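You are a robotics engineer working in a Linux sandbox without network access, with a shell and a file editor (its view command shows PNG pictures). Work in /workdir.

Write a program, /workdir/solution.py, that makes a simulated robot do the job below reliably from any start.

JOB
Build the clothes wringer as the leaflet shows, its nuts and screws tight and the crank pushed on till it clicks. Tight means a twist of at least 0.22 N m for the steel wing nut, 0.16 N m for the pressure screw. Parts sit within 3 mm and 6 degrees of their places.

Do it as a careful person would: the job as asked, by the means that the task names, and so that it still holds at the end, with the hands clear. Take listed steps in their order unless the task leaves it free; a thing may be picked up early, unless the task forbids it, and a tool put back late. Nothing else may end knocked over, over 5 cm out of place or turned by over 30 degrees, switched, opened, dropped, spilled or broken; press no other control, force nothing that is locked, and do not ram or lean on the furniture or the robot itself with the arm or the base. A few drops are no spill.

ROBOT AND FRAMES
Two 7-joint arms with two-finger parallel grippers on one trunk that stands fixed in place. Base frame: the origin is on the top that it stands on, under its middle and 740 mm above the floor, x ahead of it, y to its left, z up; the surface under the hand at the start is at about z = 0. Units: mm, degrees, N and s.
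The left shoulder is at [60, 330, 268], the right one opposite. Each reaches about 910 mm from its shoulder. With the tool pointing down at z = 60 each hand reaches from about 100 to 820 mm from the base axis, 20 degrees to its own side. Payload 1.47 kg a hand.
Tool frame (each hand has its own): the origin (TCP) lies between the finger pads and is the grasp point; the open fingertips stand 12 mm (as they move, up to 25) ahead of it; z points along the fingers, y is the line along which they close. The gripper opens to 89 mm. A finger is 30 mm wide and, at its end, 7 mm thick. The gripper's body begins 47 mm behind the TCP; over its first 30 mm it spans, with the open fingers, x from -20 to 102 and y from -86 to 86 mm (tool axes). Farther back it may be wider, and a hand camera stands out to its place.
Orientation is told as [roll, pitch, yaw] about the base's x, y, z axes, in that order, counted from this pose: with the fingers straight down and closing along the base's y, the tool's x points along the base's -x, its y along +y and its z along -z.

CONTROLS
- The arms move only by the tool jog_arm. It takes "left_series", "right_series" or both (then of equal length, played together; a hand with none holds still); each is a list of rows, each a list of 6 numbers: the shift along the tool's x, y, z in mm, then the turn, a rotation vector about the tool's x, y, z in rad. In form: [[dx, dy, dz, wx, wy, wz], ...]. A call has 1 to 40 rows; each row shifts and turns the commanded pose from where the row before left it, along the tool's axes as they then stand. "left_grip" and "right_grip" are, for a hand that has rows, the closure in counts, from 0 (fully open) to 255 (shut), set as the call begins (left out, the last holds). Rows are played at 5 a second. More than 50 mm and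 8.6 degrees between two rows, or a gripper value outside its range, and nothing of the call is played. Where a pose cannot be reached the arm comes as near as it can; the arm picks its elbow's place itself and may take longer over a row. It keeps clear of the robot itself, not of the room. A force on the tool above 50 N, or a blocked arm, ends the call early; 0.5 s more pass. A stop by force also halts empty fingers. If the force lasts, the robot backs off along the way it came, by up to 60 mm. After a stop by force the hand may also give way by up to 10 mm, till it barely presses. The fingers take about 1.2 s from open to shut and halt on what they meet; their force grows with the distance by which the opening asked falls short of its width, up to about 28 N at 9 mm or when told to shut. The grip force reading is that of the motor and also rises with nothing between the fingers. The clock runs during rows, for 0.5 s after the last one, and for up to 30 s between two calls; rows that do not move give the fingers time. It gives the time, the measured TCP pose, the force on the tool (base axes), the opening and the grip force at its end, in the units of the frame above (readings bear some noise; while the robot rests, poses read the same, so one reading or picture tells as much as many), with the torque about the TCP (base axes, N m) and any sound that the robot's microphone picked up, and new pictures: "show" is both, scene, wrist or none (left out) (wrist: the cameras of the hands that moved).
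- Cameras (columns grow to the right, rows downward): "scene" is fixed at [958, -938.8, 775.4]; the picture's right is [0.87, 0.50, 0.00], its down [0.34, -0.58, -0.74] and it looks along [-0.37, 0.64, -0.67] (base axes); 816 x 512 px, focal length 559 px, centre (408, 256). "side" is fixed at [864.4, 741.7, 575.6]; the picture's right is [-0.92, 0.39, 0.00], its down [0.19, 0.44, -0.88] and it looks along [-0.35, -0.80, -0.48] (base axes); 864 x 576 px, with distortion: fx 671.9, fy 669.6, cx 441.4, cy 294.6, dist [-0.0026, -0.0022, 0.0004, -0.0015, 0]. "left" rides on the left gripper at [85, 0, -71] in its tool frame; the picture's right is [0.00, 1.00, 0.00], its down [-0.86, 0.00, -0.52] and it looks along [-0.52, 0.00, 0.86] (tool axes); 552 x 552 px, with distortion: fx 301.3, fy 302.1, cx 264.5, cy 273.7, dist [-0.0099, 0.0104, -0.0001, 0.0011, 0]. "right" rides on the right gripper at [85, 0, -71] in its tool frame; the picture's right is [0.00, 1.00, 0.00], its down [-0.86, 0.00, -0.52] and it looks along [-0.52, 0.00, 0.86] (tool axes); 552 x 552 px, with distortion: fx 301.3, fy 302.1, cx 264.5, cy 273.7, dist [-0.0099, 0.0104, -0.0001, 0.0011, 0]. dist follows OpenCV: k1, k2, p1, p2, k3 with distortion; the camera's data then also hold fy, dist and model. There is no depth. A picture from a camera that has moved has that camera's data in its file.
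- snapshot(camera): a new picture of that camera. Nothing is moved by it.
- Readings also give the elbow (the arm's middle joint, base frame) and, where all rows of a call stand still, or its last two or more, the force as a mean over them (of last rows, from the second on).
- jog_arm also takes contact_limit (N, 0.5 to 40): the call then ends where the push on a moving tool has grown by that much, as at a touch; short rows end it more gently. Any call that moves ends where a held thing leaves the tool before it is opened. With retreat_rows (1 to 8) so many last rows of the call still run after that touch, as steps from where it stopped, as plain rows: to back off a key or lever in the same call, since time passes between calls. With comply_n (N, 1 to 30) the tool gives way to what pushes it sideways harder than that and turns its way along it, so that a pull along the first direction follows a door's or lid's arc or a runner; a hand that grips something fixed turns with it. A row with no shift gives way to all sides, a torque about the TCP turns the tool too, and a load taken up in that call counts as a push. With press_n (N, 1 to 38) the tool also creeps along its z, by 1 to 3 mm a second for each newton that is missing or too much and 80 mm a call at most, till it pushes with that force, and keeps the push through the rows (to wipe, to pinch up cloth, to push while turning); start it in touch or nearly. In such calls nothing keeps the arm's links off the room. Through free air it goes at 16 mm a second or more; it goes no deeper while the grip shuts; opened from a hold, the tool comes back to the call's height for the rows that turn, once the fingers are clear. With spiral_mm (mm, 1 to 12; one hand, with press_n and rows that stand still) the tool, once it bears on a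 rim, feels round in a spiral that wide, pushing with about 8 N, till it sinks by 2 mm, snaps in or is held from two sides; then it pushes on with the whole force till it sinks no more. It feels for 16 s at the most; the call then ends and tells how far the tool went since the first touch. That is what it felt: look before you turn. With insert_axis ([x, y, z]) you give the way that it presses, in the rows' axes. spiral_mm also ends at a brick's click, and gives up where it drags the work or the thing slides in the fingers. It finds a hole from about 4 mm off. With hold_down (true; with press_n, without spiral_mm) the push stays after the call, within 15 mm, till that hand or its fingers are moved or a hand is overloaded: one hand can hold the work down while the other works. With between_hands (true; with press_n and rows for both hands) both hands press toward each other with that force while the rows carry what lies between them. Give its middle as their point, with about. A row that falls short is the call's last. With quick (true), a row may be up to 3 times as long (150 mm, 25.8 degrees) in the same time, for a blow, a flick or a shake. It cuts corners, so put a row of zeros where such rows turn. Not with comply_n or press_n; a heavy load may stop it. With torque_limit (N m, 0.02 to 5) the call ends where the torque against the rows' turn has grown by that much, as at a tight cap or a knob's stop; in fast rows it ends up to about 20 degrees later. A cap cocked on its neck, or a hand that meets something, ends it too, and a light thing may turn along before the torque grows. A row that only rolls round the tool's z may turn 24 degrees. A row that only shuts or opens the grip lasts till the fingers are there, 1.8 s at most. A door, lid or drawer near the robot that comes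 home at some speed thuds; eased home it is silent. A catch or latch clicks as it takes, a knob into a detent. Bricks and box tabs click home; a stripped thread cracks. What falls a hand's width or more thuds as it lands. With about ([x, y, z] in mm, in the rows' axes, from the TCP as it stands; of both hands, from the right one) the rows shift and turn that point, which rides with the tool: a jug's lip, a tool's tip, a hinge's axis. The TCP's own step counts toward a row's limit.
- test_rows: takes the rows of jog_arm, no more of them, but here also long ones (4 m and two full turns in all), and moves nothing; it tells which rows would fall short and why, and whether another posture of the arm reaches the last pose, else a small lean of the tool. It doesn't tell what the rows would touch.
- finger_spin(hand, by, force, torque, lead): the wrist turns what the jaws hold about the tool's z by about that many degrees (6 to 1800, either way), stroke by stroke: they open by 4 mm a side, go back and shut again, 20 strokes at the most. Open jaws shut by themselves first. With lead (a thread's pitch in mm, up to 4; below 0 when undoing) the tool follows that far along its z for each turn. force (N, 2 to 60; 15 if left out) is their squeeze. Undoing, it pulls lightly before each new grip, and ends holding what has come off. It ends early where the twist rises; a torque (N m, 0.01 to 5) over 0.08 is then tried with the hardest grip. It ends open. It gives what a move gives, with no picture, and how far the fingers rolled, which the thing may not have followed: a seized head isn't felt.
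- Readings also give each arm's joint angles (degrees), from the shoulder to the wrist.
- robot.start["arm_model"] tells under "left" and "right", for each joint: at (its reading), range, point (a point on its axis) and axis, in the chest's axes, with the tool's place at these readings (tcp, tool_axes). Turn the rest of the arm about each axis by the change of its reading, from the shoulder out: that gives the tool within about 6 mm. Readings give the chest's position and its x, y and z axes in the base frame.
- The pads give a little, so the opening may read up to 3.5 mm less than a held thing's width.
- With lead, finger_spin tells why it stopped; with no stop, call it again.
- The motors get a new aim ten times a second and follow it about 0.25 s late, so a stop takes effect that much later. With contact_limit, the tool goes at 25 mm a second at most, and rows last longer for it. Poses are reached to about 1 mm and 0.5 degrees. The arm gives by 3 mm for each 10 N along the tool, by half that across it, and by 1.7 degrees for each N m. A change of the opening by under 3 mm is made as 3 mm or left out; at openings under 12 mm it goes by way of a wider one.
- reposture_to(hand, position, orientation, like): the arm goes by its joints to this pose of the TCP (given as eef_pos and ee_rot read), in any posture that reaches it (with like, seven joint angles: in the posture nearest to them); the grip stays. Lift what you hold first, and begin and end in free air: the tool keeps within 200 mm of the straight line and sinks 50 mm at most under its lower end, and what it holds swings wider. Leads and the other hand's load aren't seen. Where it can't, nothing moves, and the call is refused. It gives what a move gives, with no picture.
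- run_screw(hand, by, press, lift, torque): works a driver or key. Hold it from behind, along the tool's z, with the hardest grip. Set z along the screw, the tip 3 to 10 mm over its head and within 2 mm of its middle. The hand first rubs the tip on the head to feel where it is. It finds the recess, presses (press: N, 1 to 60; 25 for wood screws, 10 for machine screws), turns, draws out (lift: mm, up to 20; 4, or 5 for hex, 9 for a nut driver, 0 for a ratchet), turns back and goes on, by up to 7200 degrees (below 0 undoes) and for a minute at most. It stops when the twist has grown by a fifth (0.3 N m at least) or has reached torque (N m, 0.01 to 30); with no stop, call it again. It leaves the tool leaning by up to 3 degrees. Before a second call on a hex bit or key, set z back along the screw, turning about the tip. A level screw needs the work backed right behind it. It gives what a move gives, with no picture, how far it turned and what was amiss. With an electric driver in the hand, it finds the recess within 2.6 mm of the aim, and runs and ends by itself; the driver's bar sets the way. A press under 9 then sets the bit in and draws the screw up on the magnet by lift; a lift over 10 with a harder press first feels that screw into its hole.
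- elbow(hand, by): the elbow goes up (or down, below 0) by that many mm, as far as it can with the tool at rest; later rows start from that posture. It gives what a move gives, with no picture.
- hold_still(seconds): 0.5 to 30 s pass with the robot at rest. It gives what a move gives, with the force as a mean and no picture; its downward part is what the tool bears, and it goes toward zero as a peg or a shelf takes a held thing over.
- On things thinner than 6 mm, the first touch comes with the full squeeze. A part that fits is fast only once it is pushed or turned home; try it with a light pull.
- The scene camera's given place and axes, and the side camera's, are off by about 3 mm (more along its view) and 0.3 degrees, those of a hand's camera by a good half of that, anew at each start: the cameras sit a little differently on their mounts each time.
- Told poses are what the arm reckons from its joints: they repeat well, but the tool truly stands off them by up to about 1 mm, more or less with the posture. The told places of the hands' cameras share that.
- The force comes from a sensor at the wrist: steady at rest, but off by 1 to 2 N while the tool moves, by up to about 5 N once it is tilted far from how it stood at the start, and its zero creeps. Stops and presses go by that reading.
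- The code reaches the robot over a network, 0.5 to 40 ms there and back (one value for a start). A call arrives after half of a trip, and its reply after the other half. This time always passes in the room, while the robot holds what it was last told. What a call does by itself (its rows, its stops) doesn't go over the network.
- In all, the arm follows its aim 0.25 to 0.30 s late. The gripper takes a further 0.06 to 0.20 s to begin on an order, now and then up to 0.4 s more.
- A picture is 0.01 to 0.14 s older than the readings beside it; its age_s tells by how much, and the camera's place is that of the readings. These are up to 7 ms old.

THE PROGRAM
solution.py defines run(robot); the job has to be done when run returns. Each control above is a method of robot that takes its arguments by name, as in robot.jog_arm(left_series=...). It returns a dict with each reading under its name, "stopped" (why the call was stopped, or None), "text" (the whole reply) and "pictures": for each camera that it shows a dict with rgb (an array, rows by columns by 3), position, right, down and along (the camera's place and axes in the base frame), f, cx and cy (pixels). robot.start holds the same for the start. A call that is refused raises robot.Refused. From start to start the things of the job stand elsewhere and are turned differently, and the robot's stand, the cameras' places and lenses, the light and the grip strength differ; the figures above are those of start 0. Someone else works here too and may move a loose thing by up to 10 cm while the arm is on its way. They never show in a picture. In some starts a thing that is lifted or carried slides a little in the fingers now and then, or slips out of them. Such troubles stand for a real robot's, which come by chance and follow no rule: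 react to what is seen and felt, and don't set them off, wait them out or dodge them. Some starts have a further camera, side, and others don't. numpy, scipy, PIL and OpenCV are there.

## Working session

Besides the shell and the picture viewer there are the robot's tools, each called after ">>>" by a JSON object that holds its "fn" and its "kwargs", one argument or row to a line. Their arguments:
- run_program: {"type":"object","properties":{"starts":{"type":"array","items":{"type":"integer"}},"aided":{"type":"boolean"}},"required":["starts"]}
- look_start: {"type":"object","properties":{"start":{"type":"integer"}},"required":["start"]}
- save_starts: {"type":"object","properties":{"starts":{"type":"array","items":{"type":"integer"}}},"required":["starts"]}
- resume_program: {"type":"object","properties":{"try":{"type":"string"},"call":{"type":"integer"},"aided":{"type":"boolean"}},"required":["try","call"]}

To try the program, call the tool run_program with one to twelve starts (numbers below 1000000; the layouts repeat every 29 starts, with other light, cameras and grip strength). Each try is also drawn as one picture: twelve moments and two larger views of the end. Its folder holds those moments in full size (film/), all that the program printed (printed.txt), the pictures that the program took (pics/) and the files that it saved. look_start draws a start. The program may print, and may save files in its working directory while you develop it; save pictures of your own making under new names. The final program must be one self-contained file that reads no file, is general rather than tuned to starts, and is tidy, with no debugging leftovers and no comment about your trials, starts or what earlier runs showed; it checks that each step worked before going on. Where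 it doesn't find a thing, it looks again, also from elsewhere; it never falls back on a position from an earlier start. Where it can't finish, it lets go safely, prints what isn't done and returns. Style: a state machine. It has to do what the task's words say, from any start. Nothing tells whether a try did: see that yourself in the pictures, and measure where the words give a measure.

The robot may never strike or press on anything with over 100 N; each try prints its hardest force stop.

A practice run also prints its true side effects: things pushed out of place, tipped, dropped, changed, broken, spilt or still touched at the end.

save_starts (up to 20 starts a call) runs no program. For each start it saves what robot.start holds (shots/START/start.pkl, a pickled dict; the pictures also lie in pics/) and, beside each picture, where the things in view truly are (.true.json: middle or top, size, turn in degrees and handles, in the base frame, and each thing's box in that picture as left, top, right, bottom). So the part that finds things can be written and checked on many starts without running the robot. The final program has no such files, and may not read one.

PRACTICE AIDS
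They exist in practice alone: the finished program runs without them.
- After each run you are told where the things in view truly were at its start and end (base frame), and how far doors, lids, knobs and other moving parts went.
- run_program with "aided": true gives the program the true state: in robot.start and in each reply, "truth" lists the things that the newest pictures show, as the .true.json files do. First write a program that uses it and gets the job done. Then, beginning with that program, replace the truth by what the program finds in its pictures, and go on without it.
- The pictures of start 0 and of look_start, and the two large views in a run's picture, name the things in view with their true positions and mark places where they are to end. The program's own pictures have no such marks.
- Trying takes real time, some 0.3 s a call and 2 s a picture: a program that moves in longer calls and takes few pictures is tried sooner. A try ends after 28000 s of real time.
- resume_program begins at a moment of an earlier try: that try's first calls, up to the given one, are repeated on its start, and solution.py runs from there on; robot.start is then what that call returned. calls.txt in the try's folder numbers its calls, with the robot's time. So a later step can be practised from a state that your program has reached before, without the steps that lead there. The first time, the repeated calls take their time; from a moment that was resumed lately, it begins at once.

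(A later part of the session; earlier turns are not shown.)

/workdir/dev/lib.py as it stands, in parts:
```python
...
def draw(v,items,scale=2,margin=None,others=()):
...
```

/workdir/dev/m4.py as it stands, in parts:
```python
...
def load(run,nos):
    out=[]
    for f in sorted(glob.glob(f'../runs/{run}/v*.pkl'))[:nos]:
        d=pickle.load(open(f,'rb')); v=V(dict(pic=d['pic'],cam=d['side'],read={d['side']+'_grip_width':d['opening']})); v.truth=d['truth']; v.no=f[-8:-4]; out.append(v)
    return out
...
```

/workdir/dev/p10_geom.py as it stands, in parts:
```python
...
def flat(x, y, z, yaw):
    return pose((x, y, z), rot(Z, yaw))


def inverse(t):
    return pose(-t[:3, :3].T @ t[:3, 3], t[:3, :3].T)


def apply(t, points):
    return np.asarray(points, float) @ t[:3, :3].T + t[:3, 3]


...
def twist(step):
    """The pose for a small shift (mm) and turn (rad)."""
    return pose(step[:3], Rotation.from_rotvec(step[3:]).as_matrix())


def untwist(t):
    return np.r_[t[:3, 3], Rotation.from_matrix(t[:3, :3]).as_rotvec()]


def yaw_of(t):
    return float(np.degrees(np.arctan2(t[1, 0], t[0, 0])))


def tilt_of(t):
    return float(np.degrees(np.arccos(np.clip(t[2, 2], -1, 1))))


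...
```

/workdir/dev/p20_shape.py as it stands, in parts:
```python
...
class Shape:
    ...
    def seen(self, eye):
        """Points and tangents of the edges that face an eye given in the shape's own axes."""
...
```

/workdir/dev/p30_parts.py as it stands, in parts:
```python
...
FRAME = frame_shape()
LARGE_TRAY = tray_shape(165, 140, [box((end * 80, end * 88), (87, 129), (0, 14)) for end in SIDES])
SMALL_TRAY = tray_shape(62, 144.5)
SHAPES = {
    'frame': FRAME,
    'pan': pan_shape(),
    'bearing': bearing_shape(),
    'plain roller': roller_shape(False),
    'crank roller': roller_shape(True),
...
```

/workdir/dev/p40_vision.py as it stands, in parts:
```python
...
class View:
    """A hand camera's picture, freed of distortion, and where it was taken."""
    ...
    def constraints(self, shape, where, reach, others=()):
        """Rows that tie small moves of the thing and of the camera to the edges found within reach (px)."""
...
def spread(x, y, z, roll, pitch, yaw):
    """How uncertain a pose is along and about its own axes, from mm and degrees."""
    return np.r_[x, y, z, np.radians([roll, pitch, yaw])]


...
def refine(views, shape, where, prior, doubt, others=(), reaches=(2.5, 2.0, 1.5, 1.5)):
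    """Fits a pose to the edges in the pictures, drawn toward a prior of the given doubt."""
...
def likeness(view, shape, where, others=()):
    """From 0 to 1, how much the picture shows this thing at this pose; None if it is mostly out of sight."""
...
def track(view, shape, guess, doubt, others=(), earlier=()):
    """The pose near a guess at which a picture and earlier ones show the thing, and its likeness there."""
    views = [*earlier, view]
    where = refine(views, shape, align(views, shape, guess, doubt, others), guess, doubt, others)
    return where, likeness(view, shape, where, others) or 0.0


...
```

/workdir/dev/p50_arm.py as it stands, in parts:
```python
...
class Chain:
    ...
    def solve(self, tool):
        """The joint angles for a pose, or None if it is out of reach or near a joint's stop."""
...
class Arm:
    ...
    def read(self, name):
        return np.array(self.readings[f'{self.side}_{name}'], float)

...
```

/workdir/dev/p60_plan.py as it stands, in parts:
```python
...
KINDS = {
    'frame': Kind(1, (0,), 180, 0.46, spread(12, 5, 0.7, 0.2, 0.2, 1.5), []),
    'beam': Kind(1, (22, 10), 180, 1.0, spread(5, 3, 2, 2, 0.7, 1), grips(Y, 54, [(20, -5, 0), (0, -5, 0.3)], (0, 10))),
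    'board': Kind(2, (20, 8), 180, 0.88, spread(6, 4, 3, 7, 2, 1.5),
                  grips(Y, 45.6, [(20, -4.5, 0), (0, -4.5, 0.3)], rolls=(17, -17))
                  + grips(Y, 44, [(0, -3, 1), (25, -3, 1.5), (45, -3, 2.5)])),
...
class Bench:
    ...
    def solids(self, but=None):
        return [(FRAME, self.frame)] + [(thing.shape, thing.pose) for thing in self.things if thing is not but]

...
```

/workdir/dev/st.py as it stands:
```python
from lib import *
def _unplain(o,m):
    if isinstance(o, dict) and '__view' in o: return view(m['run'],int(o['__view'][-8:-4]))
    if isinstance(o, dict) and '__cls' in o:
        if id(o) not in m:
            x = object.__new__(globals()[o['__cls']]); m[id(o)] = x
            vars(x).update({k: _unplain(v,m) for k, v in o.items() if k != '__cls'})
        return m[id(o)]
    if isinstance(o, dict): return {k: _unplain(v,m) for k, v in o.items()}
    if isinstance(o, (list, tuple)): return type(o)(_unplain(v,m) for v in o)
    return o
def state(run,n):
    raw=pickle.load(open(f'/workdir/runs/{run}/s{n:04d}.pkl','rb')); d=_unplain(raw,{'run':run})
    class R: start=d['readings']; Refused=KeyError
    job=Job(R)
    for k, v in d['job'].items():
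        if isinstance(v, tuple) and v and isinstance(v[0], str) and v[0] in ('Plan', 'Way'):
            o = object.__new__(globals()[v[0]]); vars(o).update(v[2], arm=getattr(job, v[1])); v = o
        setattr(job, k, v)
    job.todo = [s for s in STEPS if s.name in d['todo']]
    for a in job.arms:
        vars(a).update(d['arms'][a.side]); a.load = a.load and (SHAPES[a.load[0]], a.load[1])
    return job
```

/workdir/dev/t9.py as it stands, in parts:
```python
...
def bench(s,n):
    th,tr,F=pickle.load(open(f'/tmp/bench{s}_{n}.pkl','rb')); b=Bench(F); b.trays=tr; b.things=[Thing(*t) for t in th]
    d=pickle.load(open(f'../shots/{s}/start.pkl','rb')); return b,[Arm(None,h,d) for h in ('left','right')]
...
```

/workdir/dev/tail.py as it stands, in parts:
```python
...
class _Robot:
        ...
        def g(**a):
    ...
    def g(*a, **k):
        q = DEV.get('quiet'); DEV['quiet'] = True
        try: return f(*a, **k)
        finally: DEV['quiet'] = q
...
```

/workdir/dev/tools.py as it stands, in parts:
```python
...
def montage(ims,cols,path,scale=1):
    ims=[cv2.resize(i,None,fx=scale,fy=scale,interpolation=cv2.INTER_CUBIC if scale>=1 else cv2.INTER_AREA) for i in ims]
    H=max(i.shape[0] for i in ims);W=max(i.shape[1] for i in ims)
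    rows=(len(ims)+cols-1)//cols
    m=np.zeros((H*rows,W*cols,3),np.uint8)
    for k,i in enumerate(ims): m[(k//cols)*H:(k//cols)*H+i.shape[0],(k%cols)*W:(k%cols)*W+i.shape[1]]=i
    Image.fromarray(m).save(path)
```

```bash
cd /workdir/dev; cat t24.py t27.py t28.py; python t24.py 016 | tail -40
```

```text
from st import *
import sys,re,collections
NM = {'drip pan': 'pan', 'brass bearing': 'bearing', 'saddle block': 'saddle', 'coil spring': 'spring', 'pressure bar': 'bar', 'top beam': 'beam', 'steel wing nut': 'nut', 'pressure screw': 'screw', 'feed board': 'board', 'wringer frame': 'frame'}
E=collections.defaultdict(list); per=collections.defaultdict(list)
for r in sorted(glob.glob('/workdir/runs/'+sys.argv[1]+'_start*')):
    r=os.path.basename(r)
    log=open(f'/workdir/runs/{r}/log.txt').read()
    for m in re.finditer(r'^\[(\d+) t=\d+ r=\d+\] take: ([a-z ]+)',log,re.M):
        n=int(m[1]); raw=pickle.load(open(f'/workdir/runs/{r}/s{n:04d}.pkl','rb'))
        th=raw['job']['thing']; kind=th['kind']; d=pickle.load(open(f'/workdir/runs/{r}/v{n:04d}.pkl','rb'))
        sh=SHAPES[kind]; mid=apply(th['pose'],(sh.low+sh.high)/2)
        c=[t for t in d['truth'] or [] if NM.get(t['name'],t['name'])==kind and np.linalg.norm(t['centre']-mid)<12]
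        if not c: continue
        tool=th['pose']@raw['job']['plan'][2]['grip']['pose']
        e=(c[0]['centre']-mid); e=np.r_[e@tool[:3,0],e@tool[:3,1],e[2]]; miss=np.nan
        g=f'/workdir/runs/{r}/s{n+3:04d}.pkl'
        if os.path.exists(g):
            q=pickle.load(open(g,'rb')); ld=q['arms'][raw['job']['plan'][1]]['load']
            if ld: miss=(ld[1]@raw['job']['plan'][2]['grip']['pose'])[2,3]
        E[kind].append(np.r_[e,miss]); per[r,raw['job']['plan'][1]].append(e[2])
for k,v in E.items(): v=np.array(v); print(f'{k:14s}',len(v),'mean',np.nanmean(v,0).round(1),'sd',np.nanstd(v,0).round(1))
print({f'{k[0][9:]}{k[1][0]}':round(float(np.mean(v)),1) for k,v in per.items()})
from st import *
import re,sys
for r in sorted(glob.glob('/workdir/runs/016_start*')):
    r=os.path.basename(r); L=[l for l in open(f'/workdir/runs/{r}/log.txt') if 'CONTACT' not in l]
    vs=sorted(int(g[-8:-4]) for g in glob.glob(f'/workdir/runs/{r}/v*.pkl'))
    for i,l in enumerate(L):
        m=re.match(r'\[(\d+) t=\d+ r=\d+\] carry: (\w+) pressure screw',l)
        if not m: continue
        n=int(m[1]); k=i+1
        while k<len(L) and not L[k].startswith('['): k+=1
        if 'insert' not in L[k]: continue
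        ni=int(re.match(r'\[(\d+)',L[k])[1]); j=state(r,ni); j0=state(r,n)
        if not j.step.lasting: continue
        tries=[]; ok=None
        for q in range(k+1,len(L)):
            if re.search(r'\] (thread|recover)',L[q]): break
            mm=re.search(r'(STOP)? t\d+ h (-?[\d.]+)/(-?[\d.]+) off \[(.*?)\].*F \[(.*?)\]',L[q])
            if mm:
                off=[float(x) for x in mm[4].split()][:2]; F=[float(x) for x in mm[5].split()]
                if mm[1] and float(mm[2])>22: tries.append(off)
                if float(mm[2])<22 and ok is None: ok=(off,F[:2])
        beam=[t for t in j.bench.things if t.kind=='beam'][0]; arm=j.arm; out=[]
        hold0=inverse(j.plan.grip.pose)
        for vn in [v for v in vs if n<v<ni][-2:]:
            v=view(r,vn); w0=v.tool@hold0
            into=np.kron(np.eye(2), j.plan.grip.pose[:3, :3] ** 2)
            w=refine([v],SHAPES['screw'],w0,w0,np.sqrt(into@spread(.7,.4,1.2,.3,.6,.2)**2),reaches=(5,4,3,2,1.5))
            b=refine([v],beam.shape,beam.pose,beam.pose,spread(1.5,1.5,.7,.1,.1,.2),[(SHAPES['screw'],w)],reaches=(4,3,2,1.5,1.5))
            hole=apply(inverse(j.way.line)@b@inverse(beam.seat),j.plan.goal[:3,3]+(0,0,25))-(0,0,25)
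            tip=apply(inverse(j.way.hold)@inverse(v.tool)@w,(0,0,0))
            out.append(f'hole {hole.round(1)} tip {tip.round(1)} => {(hole-tip)[:2].round(1)}')
        print(r[9:],n,'tilt%.0f'%tilt_of(j.way.hold@j.plan.grip.pose),'|'.join(out),'IN',ok,'tries',tries[:4])
from st import *
import sys,re,collections
NM = {'drip pan': 'pan', 'brass bearing': 'bearing', 'saddle block': 'saddle', 'coil spring': 'spring', 'pressure bar': 'bar', 'top beam': 'beam', 'steel wing nut': 'nut', 'pressure screw': 'screw', 'feed board': 'board', 'wringer frame': 'frame'}
C=collections.Counter()
for r in sorted(glob.glob('/workdir/runs/'+sys.argv[1]+'_start*')):
    r=os.path.basename(r); out=[]
    log=open(f'/workdir/runs/{r}/log.txt').read(); F=fits(r)
    for no in sorted({f['no'] for f in F if f['state'] and f['state'][0] in('carry','try_beside') and f['kind']!='frame'}):
        fs=[f for f in F if f['no']==no and f['kind']!='frame']
        if len(fs)<2: continue
        kind=fs[0]['kind']; ls=[float(x) for x in re.findall(r'fit v%d %s d .*like (\S+)'%(no,kind),log)]; ls=[max(x,0) for x in ls]
        clear=kind!='spring' and ls[1]>max(ls[0]+.1,.6*KINDS[kind].usual); C[kind,clear]+=1
        if kind in('screw','nut'): continue
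        d=pickle.load(open(f'/workdir/runs/{r}/v{no:04d}.pkl','rb')); sh=SHAPES[kind]
        def err(w):
            mid=apply(w,(sh.low+sh.high)/2); c=[t for t in d['truth'] or [] if NM.get(t['name'],t['name'])==kind and np.linalg.norm(t['centre']-mid)<60]
            if not c: return None
            return ((c[0]['centre']-mid)@w[:3,:3]).round(1), round(tilt_of(w) if 'roller' not in kind else abs(np.degrees(np.arcsin(w[2,0])))), c[0].get('tilt')
        a,b=err(fs[0]['where']),err(fs[1]['where'])
        if clear or (a and np.linalg.norm(a[0])>4): print(r[9:],no,fs[0]['state'][0][:3],kind,'SLID' if clear else 'kept',ls,a,b)
print(dict(C))
pan            13 mean [ 0.2  0.7 -0.1 -0.1] sd [1.4 1.2 1.8 0.3]
bearing        26 mean [-0.3 -0.  -1.   0.4] sd [1.3 0.9 0.8 0.4]
plain roller   12 mean [ 0.   0.1 -1.2  0.8] sd [1.  0.7 0.7 0.8]
crank roller   12 mean [-0.1  0.1 -1.2  0.5] sd [1.3 0.7 0.7 0.8]
saddle         24 mean [-0.1 -0.1 -1.7  0.5] sd [1.1 0.9 0.8 0.7]
spring         23 mean [1.  0.2 0.1 0.4] sd [1.1 0.9 0.9 0.5]
bar            11 mean [0.5 0.2 0.2 0.3] sd [0.9 0.9 0.8 0.7]
beam           11 mean [-0.3  0.2 -1.2  0.4] sd [0.8 0.8 0.9 1.1]
nut            11 mean [-0.6  0.1 -0.7  0.2] sd [1.1 0.9 0.8 0.7]
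screw          10 mean [-0.   0.1 -0.4  0. ] sd [1.1 0.9 0.9 0.4]
board          58 mean [ 0.   0.1 -1.   0. ] sd [1.  0.8 0.8 0.7]
{'0r': -0.6, '0l': -0.3, '1r': -1.1, '1l': -0.8, '14r': -0.5, '14l': -0.7, '2r': -1.9, '23r': -2.0, '23l': -1.7, '26r': -0.4, '26l': 1.0, '3r': -0.2, '3l': -0.2, '4r': -0.8, '4l': -0.7, '5r': -0.0, '5l': -1.6, '7l': 0.2, '7r': -0.6, '8l': 1.3, '8r': -0.4, '9r': -1.5, '9l': -1.2}
```

```bash
cd /workdir/dev; cat > t33.py <<'E'
from st import *
import sys,re,collections
NM = {'drip pan': 'pan', 'brass bearing': 'bearing', 'saddle block': 'saddle', 'coil spring': 'spring', 'pressure bar': 'bar', 'top beam': 'beam', 'steel wing nut': 'nut', 'pressure screw': 'screw', 'feed board': 'board', 'wringer frame': 'frame'}
def calib(views, frame, zd):
    mount, level = np.zeros(6), flat(*frame[:2,3],0,yaw_of(frame))
    doubt = np.r_[spread(20, 20, zd, 0.15, 0.15, 5), spread(1.5, 1.5, 2.2, 0.2, 0.2, 0.2)]
    for reach in (5, 4, 3, 2.5, 2, 1.5, 1.5):
        normal, right = np.diag(doubt ** -2.0), -np.r_[untwist(inverse(level) @ frame), mount] / doubt ** 2
        for view in views:
            view.pose = view.told @ twist(mount)
            rows, offsets = view.constraints(FRAME, frame, reach)
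            normal, right = normal + rows.T @ rows, right + rows.T @ offsets
        step = np.linalg.solve(normal, right)
        frame, mount = frame @ twist(step[:6]), mount + step[6:]
    return mount, frame
for r in sorted(glob.glob('/workdir/runs/016_start*')):
    r=os.path.basename(r); vs=sorted(int(g[-8:-4]) for g in glob.glob(f'/workdir/runs/{r}/v*.pkl'))[:10]
    D=[pickle.load(open(f'/workdir/runs/{r}/v{n:04d}.pkl','rb')) for n in vs]
    tf=[t for t in D[0]['truth'] if t['name']=='wringer frame'][0]; F=flat(*tf['centre'][:2],0,tf['yaw']%180)
    log=open(f'/workdir/runs/{r}/log.txt').read()
    for side in ('left','right'):
        V=[View(d['pic'],d['opening'],np.eye(4),np.eye(4)) for d in D[1:] if d['side']==side][:3]
        out=[]
        for zd in (.7,.1):
            m,f=calib(V,F,zd); out.append(f'{m[:3].round(1)} {np.degrees(m[3:]).round(2)} f {(f-F)[:3,3].round(1)}')
        print(r[9:],side[0],tf['centre'][2],' | '.join(out))
E
python t33.py
```

```text
0 l 104.0 [0.2 0.9 2.3] [0.03 0.05 0.02] f [0.6 0.2 0.1] | [0.2 0.8 2.4] [0.03 0.05 0.02] f [0.6 0.2 0. ]
0 r 104.0 [-1.1  1.3  1. ] [0.04 0.05 0.04] f [-0.2  0.4 -0. ] | [-1.1  1.3  1. ] [0.04 0.05 0.04] f [-0.2  0.4 -0. ]
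1 l 104.0 [0.2 0.5 0.8] [0.18 0.03 0.01] f [0.1 0.4 0. ] | [0.2 0.5 0.8] [0.18 0.03 0.01] f [0.1 0.4 0. ]
1 r 104.0 [-1.2 -0.6 -0.3] [-0.02 -0.08 -0.  ] f [-0.2 -0.   0. ] | [-1.2 -0.6 -0.3] [-0.02 -0.08 -0.  ] f [-0.2 -0.   0. ]
14 l 104.0 [-0.6  0.3  4.2] [ 0.11 -0.01  0.01] f [ 0.  -0.2  0.4] | [-0.6  0.2  4.5] [ 0.11 -0.01  0.01] f [ 0.  -0.2  0. ]
14 r 104.0 [ 0.1  1.  -0.3] [ 0.08 -0.08 -0.03] f [ 0.3  1.1 -0.1] | [ 0.1  1.  -0.4] [ 0.08 -0.08 -0.03] f [ 0.3  1.1 -0. ]
2 l 104.0 [ 1.5 -1.1  0.1] [-0.01  0.01 -0.03] f [-0.8 -0.7  0.1] | [ 1.5 -1.1  0.2] [-0.01  0.01 -0.03] f [-0.8 -0.7  0. ]
2 r 104.0 [0.2 0.3 1.5] [-0.02  0.08  0.02] f [ 0.3 -0.9  0.1] | [0.2 0.2 1.6] [-0.02  0.08  0.02] f [ 0.3 -0.9  0. ]
23 l 104.0 [ 0.6 -1.8  2.7] [-0.05 -0.15 -0.07] f [0.6 0.3 0.4] | [ 0.6 -2.   3. ] [-0.05 -0.15 -0.07] f [0.6 0.3 0. ]
23 r 104.0 [ 0.7 -1.3  0.6] [0.19 0.11 0.03] f [ 0.2 -0.1  0.2] | [ 0.7 -1.4  0.8] [0.19 0.11 0.02] f [ 0.2 -0.1  0. ]
26 l 104.0 [ 0.1 -1.3 -3. ] [ 0.11 -0.11 -0.04] f [-0.7  0.2 -0.2] | [ 0.1 -1.3 -3.1] [ 0.11 -0.11 -0.04] f [-0.7  0.2 -0. ]
26 r 104.0 [ 1.8 -0.3 -0.7] [ 0.08  0.11 -0.  ] f [-1.2 -0.3 -0. ] | [ 1.8 -0.3 -0.7] [0.08 0.11 0.  ] f [-1.2 -0.3 -0. ]
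3 l 104.0 [ 0.3  0.5 -0.8] [0.07 0.08 0.02] f [ 0.1 -0.3 -0.1] | [ 0.3  0.5 -0.9] [0.06 0.09 0.03] f [ 0.1 -0.3 -0. ]
3 r 104.0 [ 0.9 -0.1 -2.3] [ 0.13 -0.   -0.02] f [ 0.3 -1.1 -0.2] | [ 0.9 -0.1 -2.5] [ 0.13 -0.01 -0.02] f [ 0.3 -1.1 -0. ]
4 l 104.0 [-0.7  0.2 -0.6] [ 0.14 -0.    0.02] f [-0.6  0.9 -0.1] | [-0.7  0.3 -0.7] [ 0.14 -0.    0.02] f [-0.6  0.9 -0. ]
4 r 104.0 [-0.5 -0.5  1.3] [ 0.24 -0.16 -0.05] f [-0.5  0.9  0.2] | [-0.5 -0.5  1.4] [ 0.24 -0.16 -0.05] f [-0.5  0.9  0. ]
5 l 104.0 [ 0.8 -0.9  0.5] [ 0.14 -0.12 -0.07] f [-0.4 -1.4  0.1] | [ 0.8 -0.9  0.6] [ 0.14 -0.12 -0.07] f [-0.4 -1.4  0. ]
5 r 104.0 [ 1.6 -0.3 -2.3] [-0.06  0.04 -0.02] f [ 0.1 -0.1 -0.2] | [ 1.6 -0.2 -2.5] [-0.06  0.05 -0.02] f [ 0.1 -0.1 -0. ]
7 l 104.0 [-0.7  0.3  3. ] [ 0.13 -0.03  0.01] f [-0.5  1.3  0.3] | [-0.7  0.2  3.2] [ 0.13 -0.03  0.01] f [-0.5  1.3  0. ]
7 r 104.0 [ 0.9  0.8 -2.4] [ 0.13 -0.12 -0.07] f [-1.   1.4 -0.3] | [ 0.9  0.9 -2.7] [ 0.13 -0.12 -0.07] f [-1.   1.4 -0. ]
8 l 104.0 [0.2 0.5 3.2] [ 0.14 -0.09 -0.04] f [1.2 0.1 0.3] | [0.2 0.4 3.5] [ 0.14 -0.09 -0.04] f [1.2 0.1 0. ]
8 r 104.0 [ 0.1  1.1 -0.5] [ 0.01 -0.02 -0.01] f [-0.4  0.8 -0.1] | [ 0.1  1.1 -0.7] [ 0.01 -0.02 -0.01] f [-0.4  0.8 -0. ]
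9 l 104.0 [0.6 0.3 1.3] [0.09 0.05 0.  ] f [0.7 0.3 0.1] | [0.6 0.3 1.4] [0.09 0.05 0.  ] f [0.7 0.3 0. ]
9 r 104.0 [-0.   0.6  1.7] [0.1  0.2  0.08] f [-0.2  0.7  0.1] | [-0.   0.6  1.8] [0.1  0.2  0.08] f [-0.2  0.7  0. ]
```

```bash
cd /workdir/dev; cat > t34.py <<'E'
from st import *
for r in sorted(glob.glob('/workdir/runs/016_start*')):
    r=os.path.basename(r); ss=sorted(int(g[-8:-4]) for g in glob.glob(f'/workdir/runs/{r}/s*.pkl'))
    raw=pickle.load(open(f'/workdir/runs/{r}/s{ss[4]:04d}.pkl','rb')); f=raw['job']['bench']['frame']
    print(r[9:],'frame z %.1f tilt %.2f'%(f[2,3],tilt_of(f)),[(k,a['mount'][:3,3].round(1),untwist(a['shift']).round(1)[2]) for k,a in raw['arms'].items()])
E
python t34.py
```

```text
0 frame z 0.4 tilt 0.10 [('left', array([0.2, 0.9, 2.1]), np.float64(0.0)), ('right', array([-0.9,  1.3,  0.6]), np.float64(0.0))]
1 frame z 0.3 tilt 0.03 [('left', array([0.2, 0.5, 0.5]), np.float64(0.0)), ('right', array([-1.2, -0.5, -0.5]), np.float64(0.0))]
14 frame z 0.5 tilt 0.01 [('left', array([-0.7,  0.4,  4. ]), np.float64(0.0)), ('right', array([ 0.1,  1.2, -0.7]), np.float64(0.2))]
2 frame z 1.1 tilt 0.08 [('left', array([ 1.3, -0.8, -0.9]), np.float64(0.0)), ('right', array([0.1, 0.6, 0.6]), np.float64(-0.0))]
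23 frame z 1.3 tilt 0.32 [('left', array([ 0.4, -1.1,  1.8]), np.float64(0.0)), ('right', array([ 0.8, -1.1, -0.2]), np.float64(-0.1))]
26 frame z -0.2 tilt 0.19 [('left', array([-1.4, -0.5, -2.3]), np.float64(0.0)), ('right', array([ 1.6, -0.2, -0.5]), np.float64(0.0))]
3 frame z -0.5 tilt 0.11 [('left', array([ 0.4,  0.4, -0.3]), np.float64(0.0)), ('right', array([ 0.9, -0.2, -1.9]), np.float64(0.2))]
4 frame z 1.2 tilt 0.05 [('left', array([-0.8,  0.4, -1.7]), np.float64(0.0)), ('right', array([-0.6, -0.1,  0.4]), np.float64(-0.0))]
5 frame z -1.0 tilt 0.12 [('left', array([-0.2, -0.3, -0.8]), np.float64(0.0)), ('right', array([ 1.7, -0.6, -1.7]), np.float64(0.1))]
7 frame z -0.5 tilt 0.09 [('left', array([-0.7, -0.1,  3.7]), np.float64(0.0)), ('right', array([ 0.9,  0.7, -2. ]), np.float64(0.2))]
8 frame z -0.1 tilt 0.12 [('left', array([0.2, 0.4, 3.5]), np.float64(0.0)), ('right', array([ 0.1,  1. , -0.5]), np.float64(0.1))]
9 frame z 1.0 tilt 0.06 [('left', array([0.5, 0.5, 0.6]), np.float64(0.0)), ('right', array([0. , 0.8, 0.9]), np.float64(-0.0))]
```

```bash
cd /workdir/dev; cat > t35.py <<'E'
from st import *
import json,collections
Z_=collections.defaultdict(list)
for s in range(29):
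    T={}
    for f in glob.glob(f'/workdir/shots/{s}/pics/*.true.json'):
        d=json.load(open(f)); d=d if isinstance(d,list) else d.get('things',d)
        for t in d: T[(t['name'],tuple(round(x) for x in t['centre'][:2]))]=t
    for t in T.values(): Z_[t['name']].append((round(t['centre'][2],1),t.get('tilt',0)))
for k,v in Z_.items(): print(k,collections.Counter(v).most_common(12))
ims=[]
for r in ('016_start5','016_start14'):
    ss=sorted(int(g[-8:-4]) for g in glob.glob(f'/workdir/runs/{r}/s*.pkl')); j=state(r,ss[4])
    vs=sorted(int(g[-8:-4]) for g in glob.glob(f'/workdir/runs/{r}/v*.pkl'))
    for side,n in ((1,vs[4]),(0,vs[8]),(-1,vs[9])):
        v=view(r,n); sh=LARGE_TRAY if side else SMALL_TRAY; g=j.bench.trays[side]
        w,l=track(v,sh,g,spread(3,3,.01,.01,.01,1),j.bench.solids())
        print(r,side,untwist(inverse(g)@w)[[0,1,5]]*[1,1,57.3],l,likeness(v,sh,g,j.bench.solids()))
        ims.append(draw(v,[(sh,w)],1.5,10,j.bench.solids()))
montage(ims,3,'/workdir/pics/m.png')
E
python t35.py
```

```text
wringer frame [((104.0, 0), 29)]
drip pan [((14.0, 0), 29)]
plain roller [((24.0, 90), 29)]
crank roller [((24.0, 90), 29)]
brass bearing [((14.0, 0), 58)]
saddle block [((18.0, 0), 58)]
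coil spring [((16.0, 0), 58)]
feed board [((20.0, 0), 37), ((22.0, 0), 9), ((21.0, 2), 3), ((22.0, 2), 3), ((19.0, 4), 2), ((21.0, 15), 1), ((22.0, 8), 1), ((20.0, 21), 1), ((22.0, 3), 1)]
pressure bar [((20.0, 0), 28), ((18.0, 4), 1)]
top beam [((22.0, 0), 26), ((21.0, 4), 1), ((23.0, 0), 1), ((20.0, 4), 1)]
steel wing nut [((14.0, 0), 29)]
pressure screw [((29.0, 0), 29)]
016_start5 1 [-2.46  2.63 -0.1 ] 0.4950786271224212 0.36676394650068117
016_start5 0 [-2.21 -2.76 -0.42] 0.5404245642641239 0.324431261983013
016_start5 -1 [-0.08 -1.01  0.12] 0.3706831591608786 0.33224385541160234
016_start14 1 [-2.66  2.03  0.05] 0.46012155139917754 0.39512618486073287
016_start14 0 [ 2.4  -2.22  0.06] 0.5305531799416141 0.3097370183696679
016_start14 -1 [2.17 2.68 0.02] 0.48447681172378465 0.31486787987342185
```

View /workdir/pics/m.png

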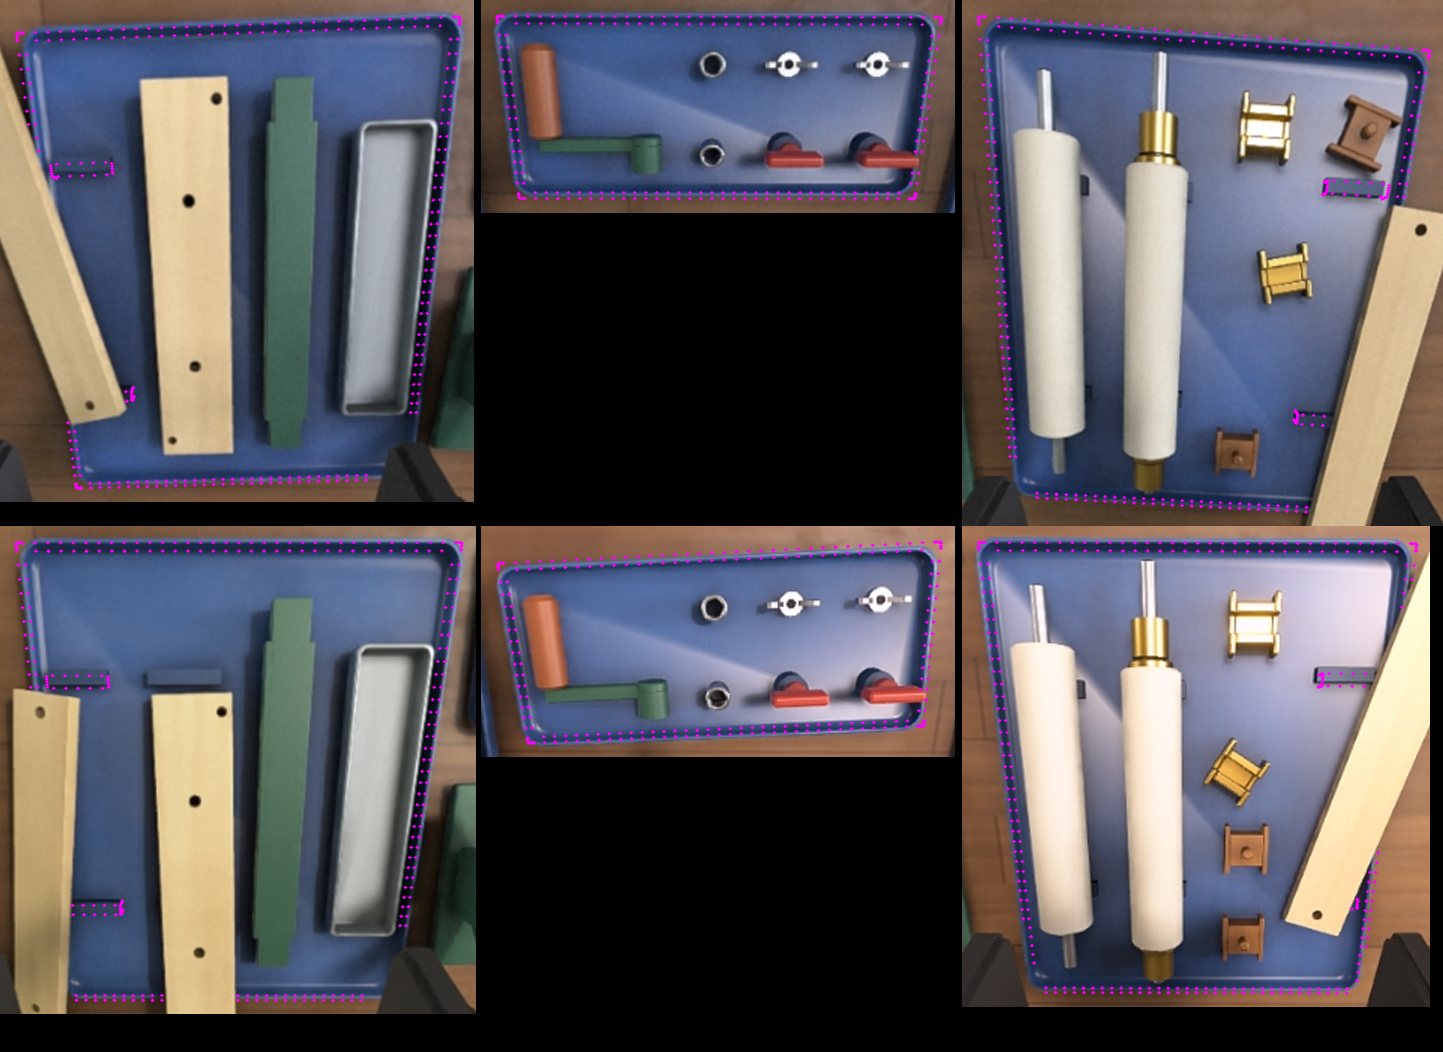

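```bash
cd /workdir/dev; cat > t36.py <<'E'
from st import *
import sys,re,collections
exec(open('t33.py').read().split('for r in sorted')[0].split('\n',2)[2])
E=collections.defaultdict(list); per=collections.defaultdict(list); RAT=collections.defaultdict(list)
for r in sorted(glob.glob('/workdir/runs/016_start*'))[int(sys.argv[1])::2]:
    r=os.path.basename(r); vs=sorted(int(g[-8:-4]) for g in glob.glob(f'/workdir/runs/{r}/v*.pkl'))
    D=[pickle.load(open(f'/workdir/runs/{r}/v{n:04d}.pkl','rb')) for n in vs[:10]]
    tf=[t for t in D[0]['truth'] if t['name']=='wringer frame'][0]; F=flat(*tf['centre'][:2],0,tf['yaw']%180); M={}
    for side in ('left','right'):
        M[side]=twist(calib([View(d['pic'],d['opening'],np.eye(4),np.eye(4)) for d in D[1:] if d['side']==side][:3],F,.4)[0])
    log=open(f'/workdir/runs/{r}/log.txt').read(); seen=collections.Counter()
    for m in re.finditer(r'^\[(\d+) t=\d+ r=\d+\] take: ([a-z ]+)',log,re.M):
        n=int(m[1]); raw=pickle.load(open(f'/workdir/runs/{r}/s{n:04d}.pkl','rb'))
        th=raw['job']['thing']; kind=th['kind']; seen[kind]+=1
        if seen[kind]>3: continue
        ds=[pickle.load(open(f'/workdir/runs/{r}/v{k:04d}.pkl','rb')) for k in [v for v in vs if v<=n][-2:]]
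        sh=SHAPES[kind]; mid=apply(th['pose'],(sh.low+sh.high)/2)
        c=[t for t in ds[1]['truth'] or [] if NM.get(t['name'],t['name'])==kind and np.linalg.norm(t['centre']-mid)<12]
        if not c: continue
        V=[View(d['pic'],d['opening'],M[d['side']],np.eye(4)) for d in ds]
        others=[(SHAPES[t['kind']],t['pose']) for t in raw['job']['bench']['things'] if t is not th]
        w=refine(V,sh,th['pose'],th['pose'],KINDS[kind].doubt*[1,1,1.5,1,1,1],others)
        ls=[likeness(v,sh,w,others) for v in V]
        if ls[1] is not None: RAT[kind].append((round(ls[0]/KINDS[kind].usual,2),round(ls[1]/ls[0],2)))
        tool=th['pose']@raw['job']['plan'][2]['grip']['pose']
        e=c[0]['centre']-apply(w,(sh.low+sh.high)/2); e=np.r_[e@tool[:3,0],e@tool[:3,1],e[2]]
        E[kind].append(e); per[r,raw['job']['plan'][1]].append(e[2])
pickle.dump((dict(E),dict(per),dict(RAT)),open(f'/tmp/t36_{sys.argv[1]}.pkl','wb'))
E
export OMP_NUM_THREADS=1; (python t36.py 0 & python t36.py 1; wait); python - <<'E'
import pickle,numpy as np
A=[pickle.load(open(f'/tmp/t36_{i}.pkl','rb')) for i in (0,1)]
for k in A[0][0]:
    v=np.array(A[0][0][k]+A[1][0].get(k,[])); r=sorted(A[0][2].get(k,[])+A[1][2].get(k,[]),key=lambda x:x[1]); print(f'{k:14s}',len(v),'mean',v.mean(0).round(1),'sd',v.std(0).round(1),'first min',min([x[0] for x in r],default=0),'ratios',len(r),[float(x[1]) for x in r[:5]])
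print({f'{k[0][9:]}{k[1][0]}':round(float(np.mean(v)),1) for a in A for k,v in a[1].items()})
E
```

```text
pan            13 mean [-0.4  0.7 -0.3] sd [1.7 1.1 1.4] first min 0.73 ratios 13 [0.73, 0.79, 0.81, 0.83, 0.85]
bearing        26 mean [ 0.2 -0.2 -0.4] sd [0.9 0.9 0.8] first min 0.07 ratios 26 [0.01, 0.7, 0.79, 0.82, 0.84]
plain roller   12 mean [-0.9  0.  -1.1] sd [0.7 0.8 0.5] first min 0.78 ratios 12 [0.75, 0.79, 0.82, 0.84, 0.89]
crank roller   12 mean [-0.3  0.1 -0.6] sd [1.2 0.7 1. ] first min 0.6 ratios 12 [0.84, 0.84, 0.9, 0.93, 0.94]
saddle         24 mean [ 0.2 -0.2 -1.4] sd [0.9 0.9 0.9] first min 0.13 ratios 24 [0.74, 0.78, 0.84, 0.93, 0.94]
spring         23 mean [1.5 0.1 0.9] sd [1.1 0.8 1. ] first min 0.37 ratios 23 [0.68, 0.89, 0.9, 0.91, 0.92]
bar            11 mean [0.5 0.2 0.7] sd [1.1 0.7 0.9] first min 0.95 ratios 11 [0.98, 1.0, 1.02, 1.02, 1.05]
beam           11 mean [-0.1  0.2 -1. ] sd [0.7 0.8 0.6] first min 0.99 ratios 11 [0.86, 0.9, 0.92, 0.92, 0.92]
nut            11 mean [-0.4  0.3 -0.6] sd [0.8 0.4 0.9] first min 0.97 ratios 11 [0.96, 1.08, 1.12, 1.14, 1.15]
screw          10 mean [-0.   0.1 -0.4] sd [1.  0.7 1.3] first min 0.78 ratios 10 [0.58, 0.79, 0.84, 0.85, 0.86]
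board          25 mean [-0.   0.2 -0.7] sd [0.8 0.7 1.2] first min 0.67 ratios 25 [0.72, 0.76, 0.78, 0.83, 0.85]
{'0r': 0.0, '0l': -0.2, '14r': -0.2, '14l': -0.6, '23r': -1.6, '23l': -0.3, '3r': -0.5, '3l': -0.6, '5r': 0.0, '5l': -0.6, '8l': 1.6, '8r': -0.4, '1r': -0.8, '1l': -0.5, '2r': -1.0, '26r': -0.1, '26l': -0.9, '4r': 0.0, '4l': 0.3, '7l': -0.3, '7r': -0.5, '9r': -0.7, '9l': -0.6}
```

```bash
cd /workdir/dev; cat > t37.py <<'E'
from st import *
import sys,re,collections
A=collections.defaultdict(list)
for r in sorted(glob.glob('/workdir/runs/016_start*')):
    r=os.path.basename(r); log=open(f'/workdir/runs/{r}/log.txt').read()
    for m in re.finditer(r'^\[(\d+) t=\d+ r=\d+\] carry: .*?(?=^\[)',log,re.M|re.S):
        f=re.findall(r'fit v(\d+) ([a-z ]+) d \[(.*?)\] like (\S+)',m[0]); f=[x for x in f if x[1]!='frame']
        if len(f)==4:
            k=f[0][1]; u=KINDS[k].usual
            A[k].append((round(max(float(f[0][3]),float(f[1][3]))/u,2),round(max(float(f[2][3]),float(f[3][3]))/u,2),r[9:]+':'+f[0][0]))
for k,v in A.items(): print(k,len(v),sorted(v,key=lambda x:max(x[:2]))[:6])
E
python t37.py; grep -h "approach: .*board" /workdir/runs/016_*/log.txt | sed -E 's/.*approach: //; s/np.float64//g' | awk '{print $1,$4,$NF, $(NF-1)}' | sort | uniq -c
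```

```text
pan 15 [(0.65, 0.53, '0:203'), (0.82, 0.87, '0:35'), (1.04, 1.05, '7:36'), (1.13, 1.15, '4:36'), (1.09, 1.15, '8:36'), (1.04, 1.16, '23:35')]
bearing 24 [(0.62, 0.79, '26:85'), (0.83, 0.83, '14:87'), (0.83, 0.79, '8:86'), (0.74, 0.86, '14:67'), (0.79, 0.86, '2:79'), (0.74, 0.86, '8:63')]
plain roller 12 [(0.92, 0.94, '3:119'), (0.96, 1.0, '7:114'), (0.95, 1.01, '23:119'), (0.96, 1.01, '5:111'), (1.04, 1.01, '0:319'), (1.04, 0.87, '14:110')]
crank roller 13 [(0.76, 0.76, '7:143'), (0.92, 1.03, '0:442'), (1.06, 1.1, '3:148'), (1.05, 1.11, '23:148'), (0.94, 1.16, '5:141'), (1.17, 0.95, '14:139')]
saddle 24 [(1.1, 0.95, '8:199'), (1.32, 1.34, '23:172'), (1.37, 1.37, '8:168'), (1.39, 1.39, '23:200'), (1.39, 1.37, '7:167'), (1.39, 1.41, '3:172')]
spring 23 [(0.89, 0.83, '0:532'), (0.86, 0.89, '3:224'), (0.79, 0.95, '5:208'), (0.9, 0.98, '2:210'), (0.97, 0.98, '3:244'), (0.76, 1.03, '9:200')]
bar 11 [(0.7, 0.58, '14:276'), (0.74, 0.62, '4:261'), (0.77, 0.51, '3:266'), (0.78, 0.48, '26:274'), (0.84, 0.68, '0:552'), (0.84, 0.61, '5:252')]
beam 11 [(0.85, 0.87, '1:286'), (0.8, 0.87, '4:288'), (0.88, 0.85, '0:582'), (0.8, 0.88, '23:298'), (0.86, 0.88, '3:289'), (0.88, 0.85, '7:299')]
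nut 23 [(-2.33, -2.33, '0:609'), (-2.33, -2.33, '0:688'), (-2.33, -2.33, '1:310'), (-2.33, -2.33, '1:375'), (-2.33, -2.33, '14:337'), (-2.33, -2.33, '14:404')]
screw 30 [(-2.38, 0.38, '26:455'), (-2.38, 0.5, '5:438'), (0.5, 0.33, '9:491'), (-2.38, 0.76, '4:447'), (0.81, 0.79, '23:479'), (0.76, 0.81, '23:567')]
board 26 [(0.59, 0.4, '3:638'), (0.69, 0.65, '3:732'), (0.75, 0.73, '26:648'), (0.74, 0.77, '3:585'), (0.81, 0.88, '5:626'), (0.88, 0.91, '26:626')]
crank 4 [(1.08, 1.08, '3:751'), (1.13, 1.17, '23:1059'), (1.25, 1.22, '14:684'), (1.2, 1.25, '9:825')]
      8 far ('left', 0) False,
      3 far ('right', 0) False,
     19 far ('right', 18) True,
      8 near ('left', 0) False,
     22 near ('left', 18) True,
      2 near ('right', 0) False,
      6 near ('right', 18) True,
```

```bash
cd /workdir/dev; python t27.py 2>&1 | cut -c1-230; cat > t38.py <<'E'
from st import *
for r in sorted(glob.glob('/workdir/runs/016_start*')):
    r=os.path.basename(r); ss=sorted(int(g[-8:-4]) for g in glob.glob(f'/workdir/runs/{r}/s*.pkl'))
    raw=pickle.load(open(f'/workdir/runs/{r}/s{ss[4]:04d}.pkl','rb')); b=raw['job']['bench']; f=b['frame']
    T=b['trays']
    print(r[9:],[(apply(inverse(f),t['pose'][:3,3]).round(),round(yaw_of(inverse(f)@t['pose']))) for t in b['things'] if t['kind']=='crank'],[(t['kind'],apply(inverse(T[1]),t['pose'][:3,3])[:2].round()) for t in b['things'] if t['kind'] in('bar','beam') and 1 in T],len(T),len(b['things']))
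E
python t38.py
```

```text
0 757 tilt5 hole [ 0.8 -0.3  0.6] tip [-4.3  0.6 -1. ] => [ 5.1 -0.9]|hole [ 0.5 -0.3  0.5] tip [-4.2  0.6 -1.1] => [ 4.7 -0.9] IN None tries [[-0.2, 0.1], [0.6, 0.2], [-0.4, 0.9], [1.9, -0.3]]
0 811 tilt5 hole [ 0.7 -0.2  0.4] tip [-4.3  1.2 -0.8] => [ 5.  -1.4]|hole [ 0.5 -0.3  0.9] tip [-4.4  1.2 -1.3] => [ 4.9 -1.5] IN None tries [[-0.3, -0.6], [0.2, 1.0], [0.8, 0.0], [-1.0, 1.4]]
0 844 tilt1 hole [ 0.6 -0.4  0.5] tip [-0.9  0.1 -1.8] => [ 1.5 -0.5]|hole [ 0.6 -0.3  0.6] tip [-1.2  0.1 -2.6] => [ 1.8 -0.4] IN ([-0.0, 0.1], [0.1, 0.4]) tries []
0 911 tilt4 hole [ 0.1 -1.   0.2] tip [-0.8  0.7  1.1] => [ 0.9 -1.7]|hole [ 0.1 -1.   0.4] tip [0.2 0.1 1. ] => [-0.1 -1.2] IN ([0.2, -0.6], [-0.0, -0.2]) tries []
1 462 tilt10 hole [ 0.6 -0.3  0.7] tip [-0.1  0.2  6.7] => [ 0.7 -0.4]|hole [ 0.3 -0.4  0.7] tip [-0.1  0.1  6.3] => [ 0.4 -0.5] IN ([-0.0, 0.6], [0.2, 0.2]) tries []
14 471 tilt1 hole [ 0.7 -0.5  0.3] tip [-0.4 -0.  -0.5] => [ 1.  -0.5]|hole [ 0.3 -0.9  0.3] tip [ 0.4 -0.1  0.3] => [-0.1 -0.7] IN ([0.0, -0.0], [0.1, 0.6]) tries []
14 538 tilt7 hole [0.3 0.8 0.1] tip [0.9 0.2 5. ] => [-0.6  0.6]|hole [0.4 0.9 0. ] tip [1.3 0.2 4. ] => [-1.   0.7] IN ([0.4, 0.5], [-0.1, 0.4]) tries []
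23 459 tilt8 hole [0.3 0.1 0.8] tip [1.9 0.6 9.9] => [-1.6 -0.6]|hole [ 0.6 -0.1  1. ] tip [1.6 0.7 9.4] => [-1.1 -0.7] IN ([-0.3, 0.3], [0.2, 0.2]) tries []
23 477 tilt9 hole [ 0.5 -0.3  1.1] tip [ 3.4 -0.2  6. ] => [-3.  -0.2]|hole [ 0.4 -0.   1.2] tip [2.3 0.  5.6] => [-1.9 -0.1] IN ([-0.3, -0.3], [0.1, 0.2]) tries []
23 565 tilt9 hole [ 0.3 -0.   1.1] tip [ 2.5 -0.1  5.5] => [-2.2  0.1]|hole [0.4 0.  1. ] tip [ 2.5 -0.1  6.3] => [-2.1  0.1] IN ([-0.5, -0.5], [0.1, -0.1]) tries []
23 737 tilt7 hole [-0.4  0.1  0.9] tip [ 2.5 -0.1  3.3] => [-2.9  0.2]|hole [-0.5  0.   0.8] tip [ 3.1 -0.1  4. ] => [-3.6  0.1] IN ([-1.3, -0.1], [0.1, -0.4]) tries [[0.2, -0.1]]
23 828 tilt5 hole [ 0.3 -0.1  0.1] tip [ 2.3 -0.5  2. ] => [-2.   0.3]|hole [ 0.1 -0.1  0.7] tip [ 1.9 -0.3  1.8] => [-1.8  0.1] IN ([0.1, 0.1], [-0.3, -0.1]) tries []
26 453 tilt1 hole [0.2 0.5 0.6] tip [0.2 0.  0.4] => [-0.   0.5]|hole [-0.1  0.1  0.6] tip [ 0.3 -0.1  0.1] => [-0.4  0.2] IN ([-1.4, -0.4], [0.2, 0.1]) tries [[0.6, -0.8], [-0.0, 0.6], [1.0, 0.7]]
26 537 tilt5 hole [ 0.3  0.9 -0.1] tip [-2.6  0.4  0.5] => [2.9 0.5]|hole [-0.1  0.8 -0.2] tip [-2.   0.2  1.1] => [1.9 0.6] IN ([0.4, 0.0], [0.7, 0.4]) tries [[-0.4, -0.8]]
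3 441 tilt6 hole [-0.   0.7  1. ] tip [ 0.  -0.1  5.8] => [-0.   0.8]|hole [-0.   0.8  1. ] tip [ 0.3 -0.1  5.3] => [-0.3  0.9] IN ([0.2, -0.5], [-0.1, 0.2]) tries []
3 512 tilt0 hole [0.6 0.9 0.4] tip [0.2 0.1 1. ] => [0.4 0.8]|hole [-0.   0.2 -0.5] tip [ 0.3 -0.   0.3] => [-0.3  0.2] IN ([-0.4, -0.3], [0.0, 0.1]) tries []
4 445 tilt1 hole [-0.2  0.   0.5] tip [-1.1 -0.  -1.3] => [0.9 0.1]|hole [-0.4 -0.2  0.4] tip [-0.7 -0.1 -1.1] => [ 0.3 -0.1] IN ([0.0, 0.2], [-0.1, 0.1]) tries []
4 510 tilt0 hole [ 0.2 -0.2  0.2] tip [ 0.   0.  -0.1] => [ 0.2 -0.3]|hole [0.4 0.  0.5] tip [ 0.6 -0.1  0.6] => [-0.2  0.1] IN None tries [[0.3, -0.1]]
4 524 tilt4 hole [0.3 0.3 0.1] tip [-1.   0.1  3.2] => [1.3 0.1]|hole [0.2 0.2 0.3] tip [0.3 0.  4.5] => [-0.1  0.2] IN ([-0.7, -0.6], [0.2, -0.1]) tries []
5 436 tilt1 hole [ 0.9 -0.7  0.9] tip [ 0.5 -0.   1. ] => [ 0.4 -0.6]|hole [ 0.9 -0.8  0.7] tip [ 0.7 -0.1  1. ] => [ 0.2 -0.7] IN ([-0.0, -0.4], [-0.0, 0.2]) tries []
5 501 tilt5 hole [ 0.9 -0.3  0.2] tip [-1.9  0.6  2.3] => [ 2.9 -0.9]|hole [ 0.9 -0.5  0.1] tip [-1.4  0.7  1.6] => [ 2.3 -1.2] IN ([1.8, -1.2], [0.2, 0.1]) tries [[0.3, -0.0], [-0.6, 0.9], [1.3, 0.7], [0.2, 2.2]]
7 472 tilt7 hole [0.8 0.2 1. ] tip [-4.1 -0.4  1. ] => [4.9 0.6]|hole [0.6 0.1 1. ] tip [-3.5 -0.4  1.2] => [4.1 0.5] IN ([2.0, 0.6], [1.6, 2.0]) tries [[-0.7, 0.7], [1.4, 0.9]]
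7 551 tilt5 hole [ 0.5 -0.2  0.4] tip [ 0.6 -0.2  3. ] => [-0.1 -0. ]|hole [ 0.  -0.3  0.7] tip [ 1.4 -0.   2.4] => [-1.4 -0.2] IN ([0.7, -0.2], [-0.0, 0.1]) tries []
9 424 tilt2 hole [ 1.3 -0.2  0.1] tip [-0.1 -0.1 -0.2] => [ 1.4 -0.1]|hole [1.1 0.  0.2] tip [ 0.2 -0.1 -0. ] => [0.9 0.1] IN ([-0.1, 0.3], [0.2, -0.0]) tries []
9 489 tilt1 hole [ 0.9 -0.6  0.1] tip [ 1.5 -0.2 -1.2] => [-0.6 -0.4]|hole [ 1.  -0.7  0.2] tip [ 1.7 -0.4 -1. ] => [-0.7 -0.3] IN None tries [[-0.1, 0.0]]
9 502 tilt2 hole [ 0.8 -0.7 -0. ] tip [-1.  -0.1  0.5] => [ 1.8 -0.6]|hole [ 0.7 -0.6 -0.1] tip [0.2 0.  0.6] => [ 0.4 -0.6] IN None tries [[0.0, 0.4], [-0.2, -1.0], [0.6, 0.1], [-1.2, 1.5]]
9 554 tilt3 hole [ 0.9 -0.5 -0.1] tip [-2.5  0.6 -5. ] => [ 3.4 -1.1]|hole [ 0.9 -0.3  0.4] tip [-1.6 -0.1 -3.5] => [ 2.5 -0.3] IN None tries [[0.3, 0.2], [0.0, 0.5], [1.1, 0.1], [0.9, 1.1]]
9 665 tilt1 hole [-0.7  0.7 -0. ] tip [ 0.6 -0.1 -0.7] => [-1.3  0.8]|hole [-0.9  0.5  0. ] tip [ 0.6  0.  -1.3] => [-1.5  0.5] IN ([0.8, -0.3], [0.1, 0.1]) tries []
0 [(array([  42., -152.,   15.]), -96)] [('beam', array([ 0., 37.])), ('bar', array([ -0., -32.]))] 3 18
1 [(array([  66., -157.,   15.]), -85)] [('beam', array([-0., 37.])), ('bar', array([ -0., -32.]))] 3 18
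14 [(array([  37., -151.,   15.]), -90)] [('beam', array([-57.,  28.])), ('bar', array([ -1., -32.]))] 3 18
2 [(array([  53., -151.,   14.]), -88)] [('beam', array([-0., 37.])), ('bar', array([ -1., -32.]))] 3 18
23 [(array([  49., -175.,   15.]), -90)] [('beam', array([-52.,  38.])), ('bar', array([ -0., -31.]))] 3 18
26 [(array([  42., -132.,   16.]), -88)] [('beam', array([-0., 37.])), ('bar', array([ -1., -31.]))] 3 18
3 [(array([  60., -153.,   15.]), -87)] [('beam', array([-1., 37.])), ('bar', array([ -1., -31.]))] 3 18
4 [(array([  65., -140.,   13.]), -92)] [('beam', array([-0., 37.])), ('bar', array([ -1., -32.]))] 3 18
5 [(array([  44., -154.,   16.]), -89)] [('beam', array([ 0., 38.])), ('bar', array([ -1., -32.]))] 3 18
7 [(array([  44., -149.,   16.]), -89)] [('beam', array([ 1., 37.])), ('bar', array([ -0., -32.]))] 3 18
8 [(array([  55., -169.,   15.]), -87)] [('beam', array([ 0., 37.])), ('bar', array([ -1., -32.]))] 3 18
9 [(array([  57., -161.,   14.]), -91)] [('beam', array([-1., 37.])), ('bar', array([ -1., -32.]))] 3 18
```

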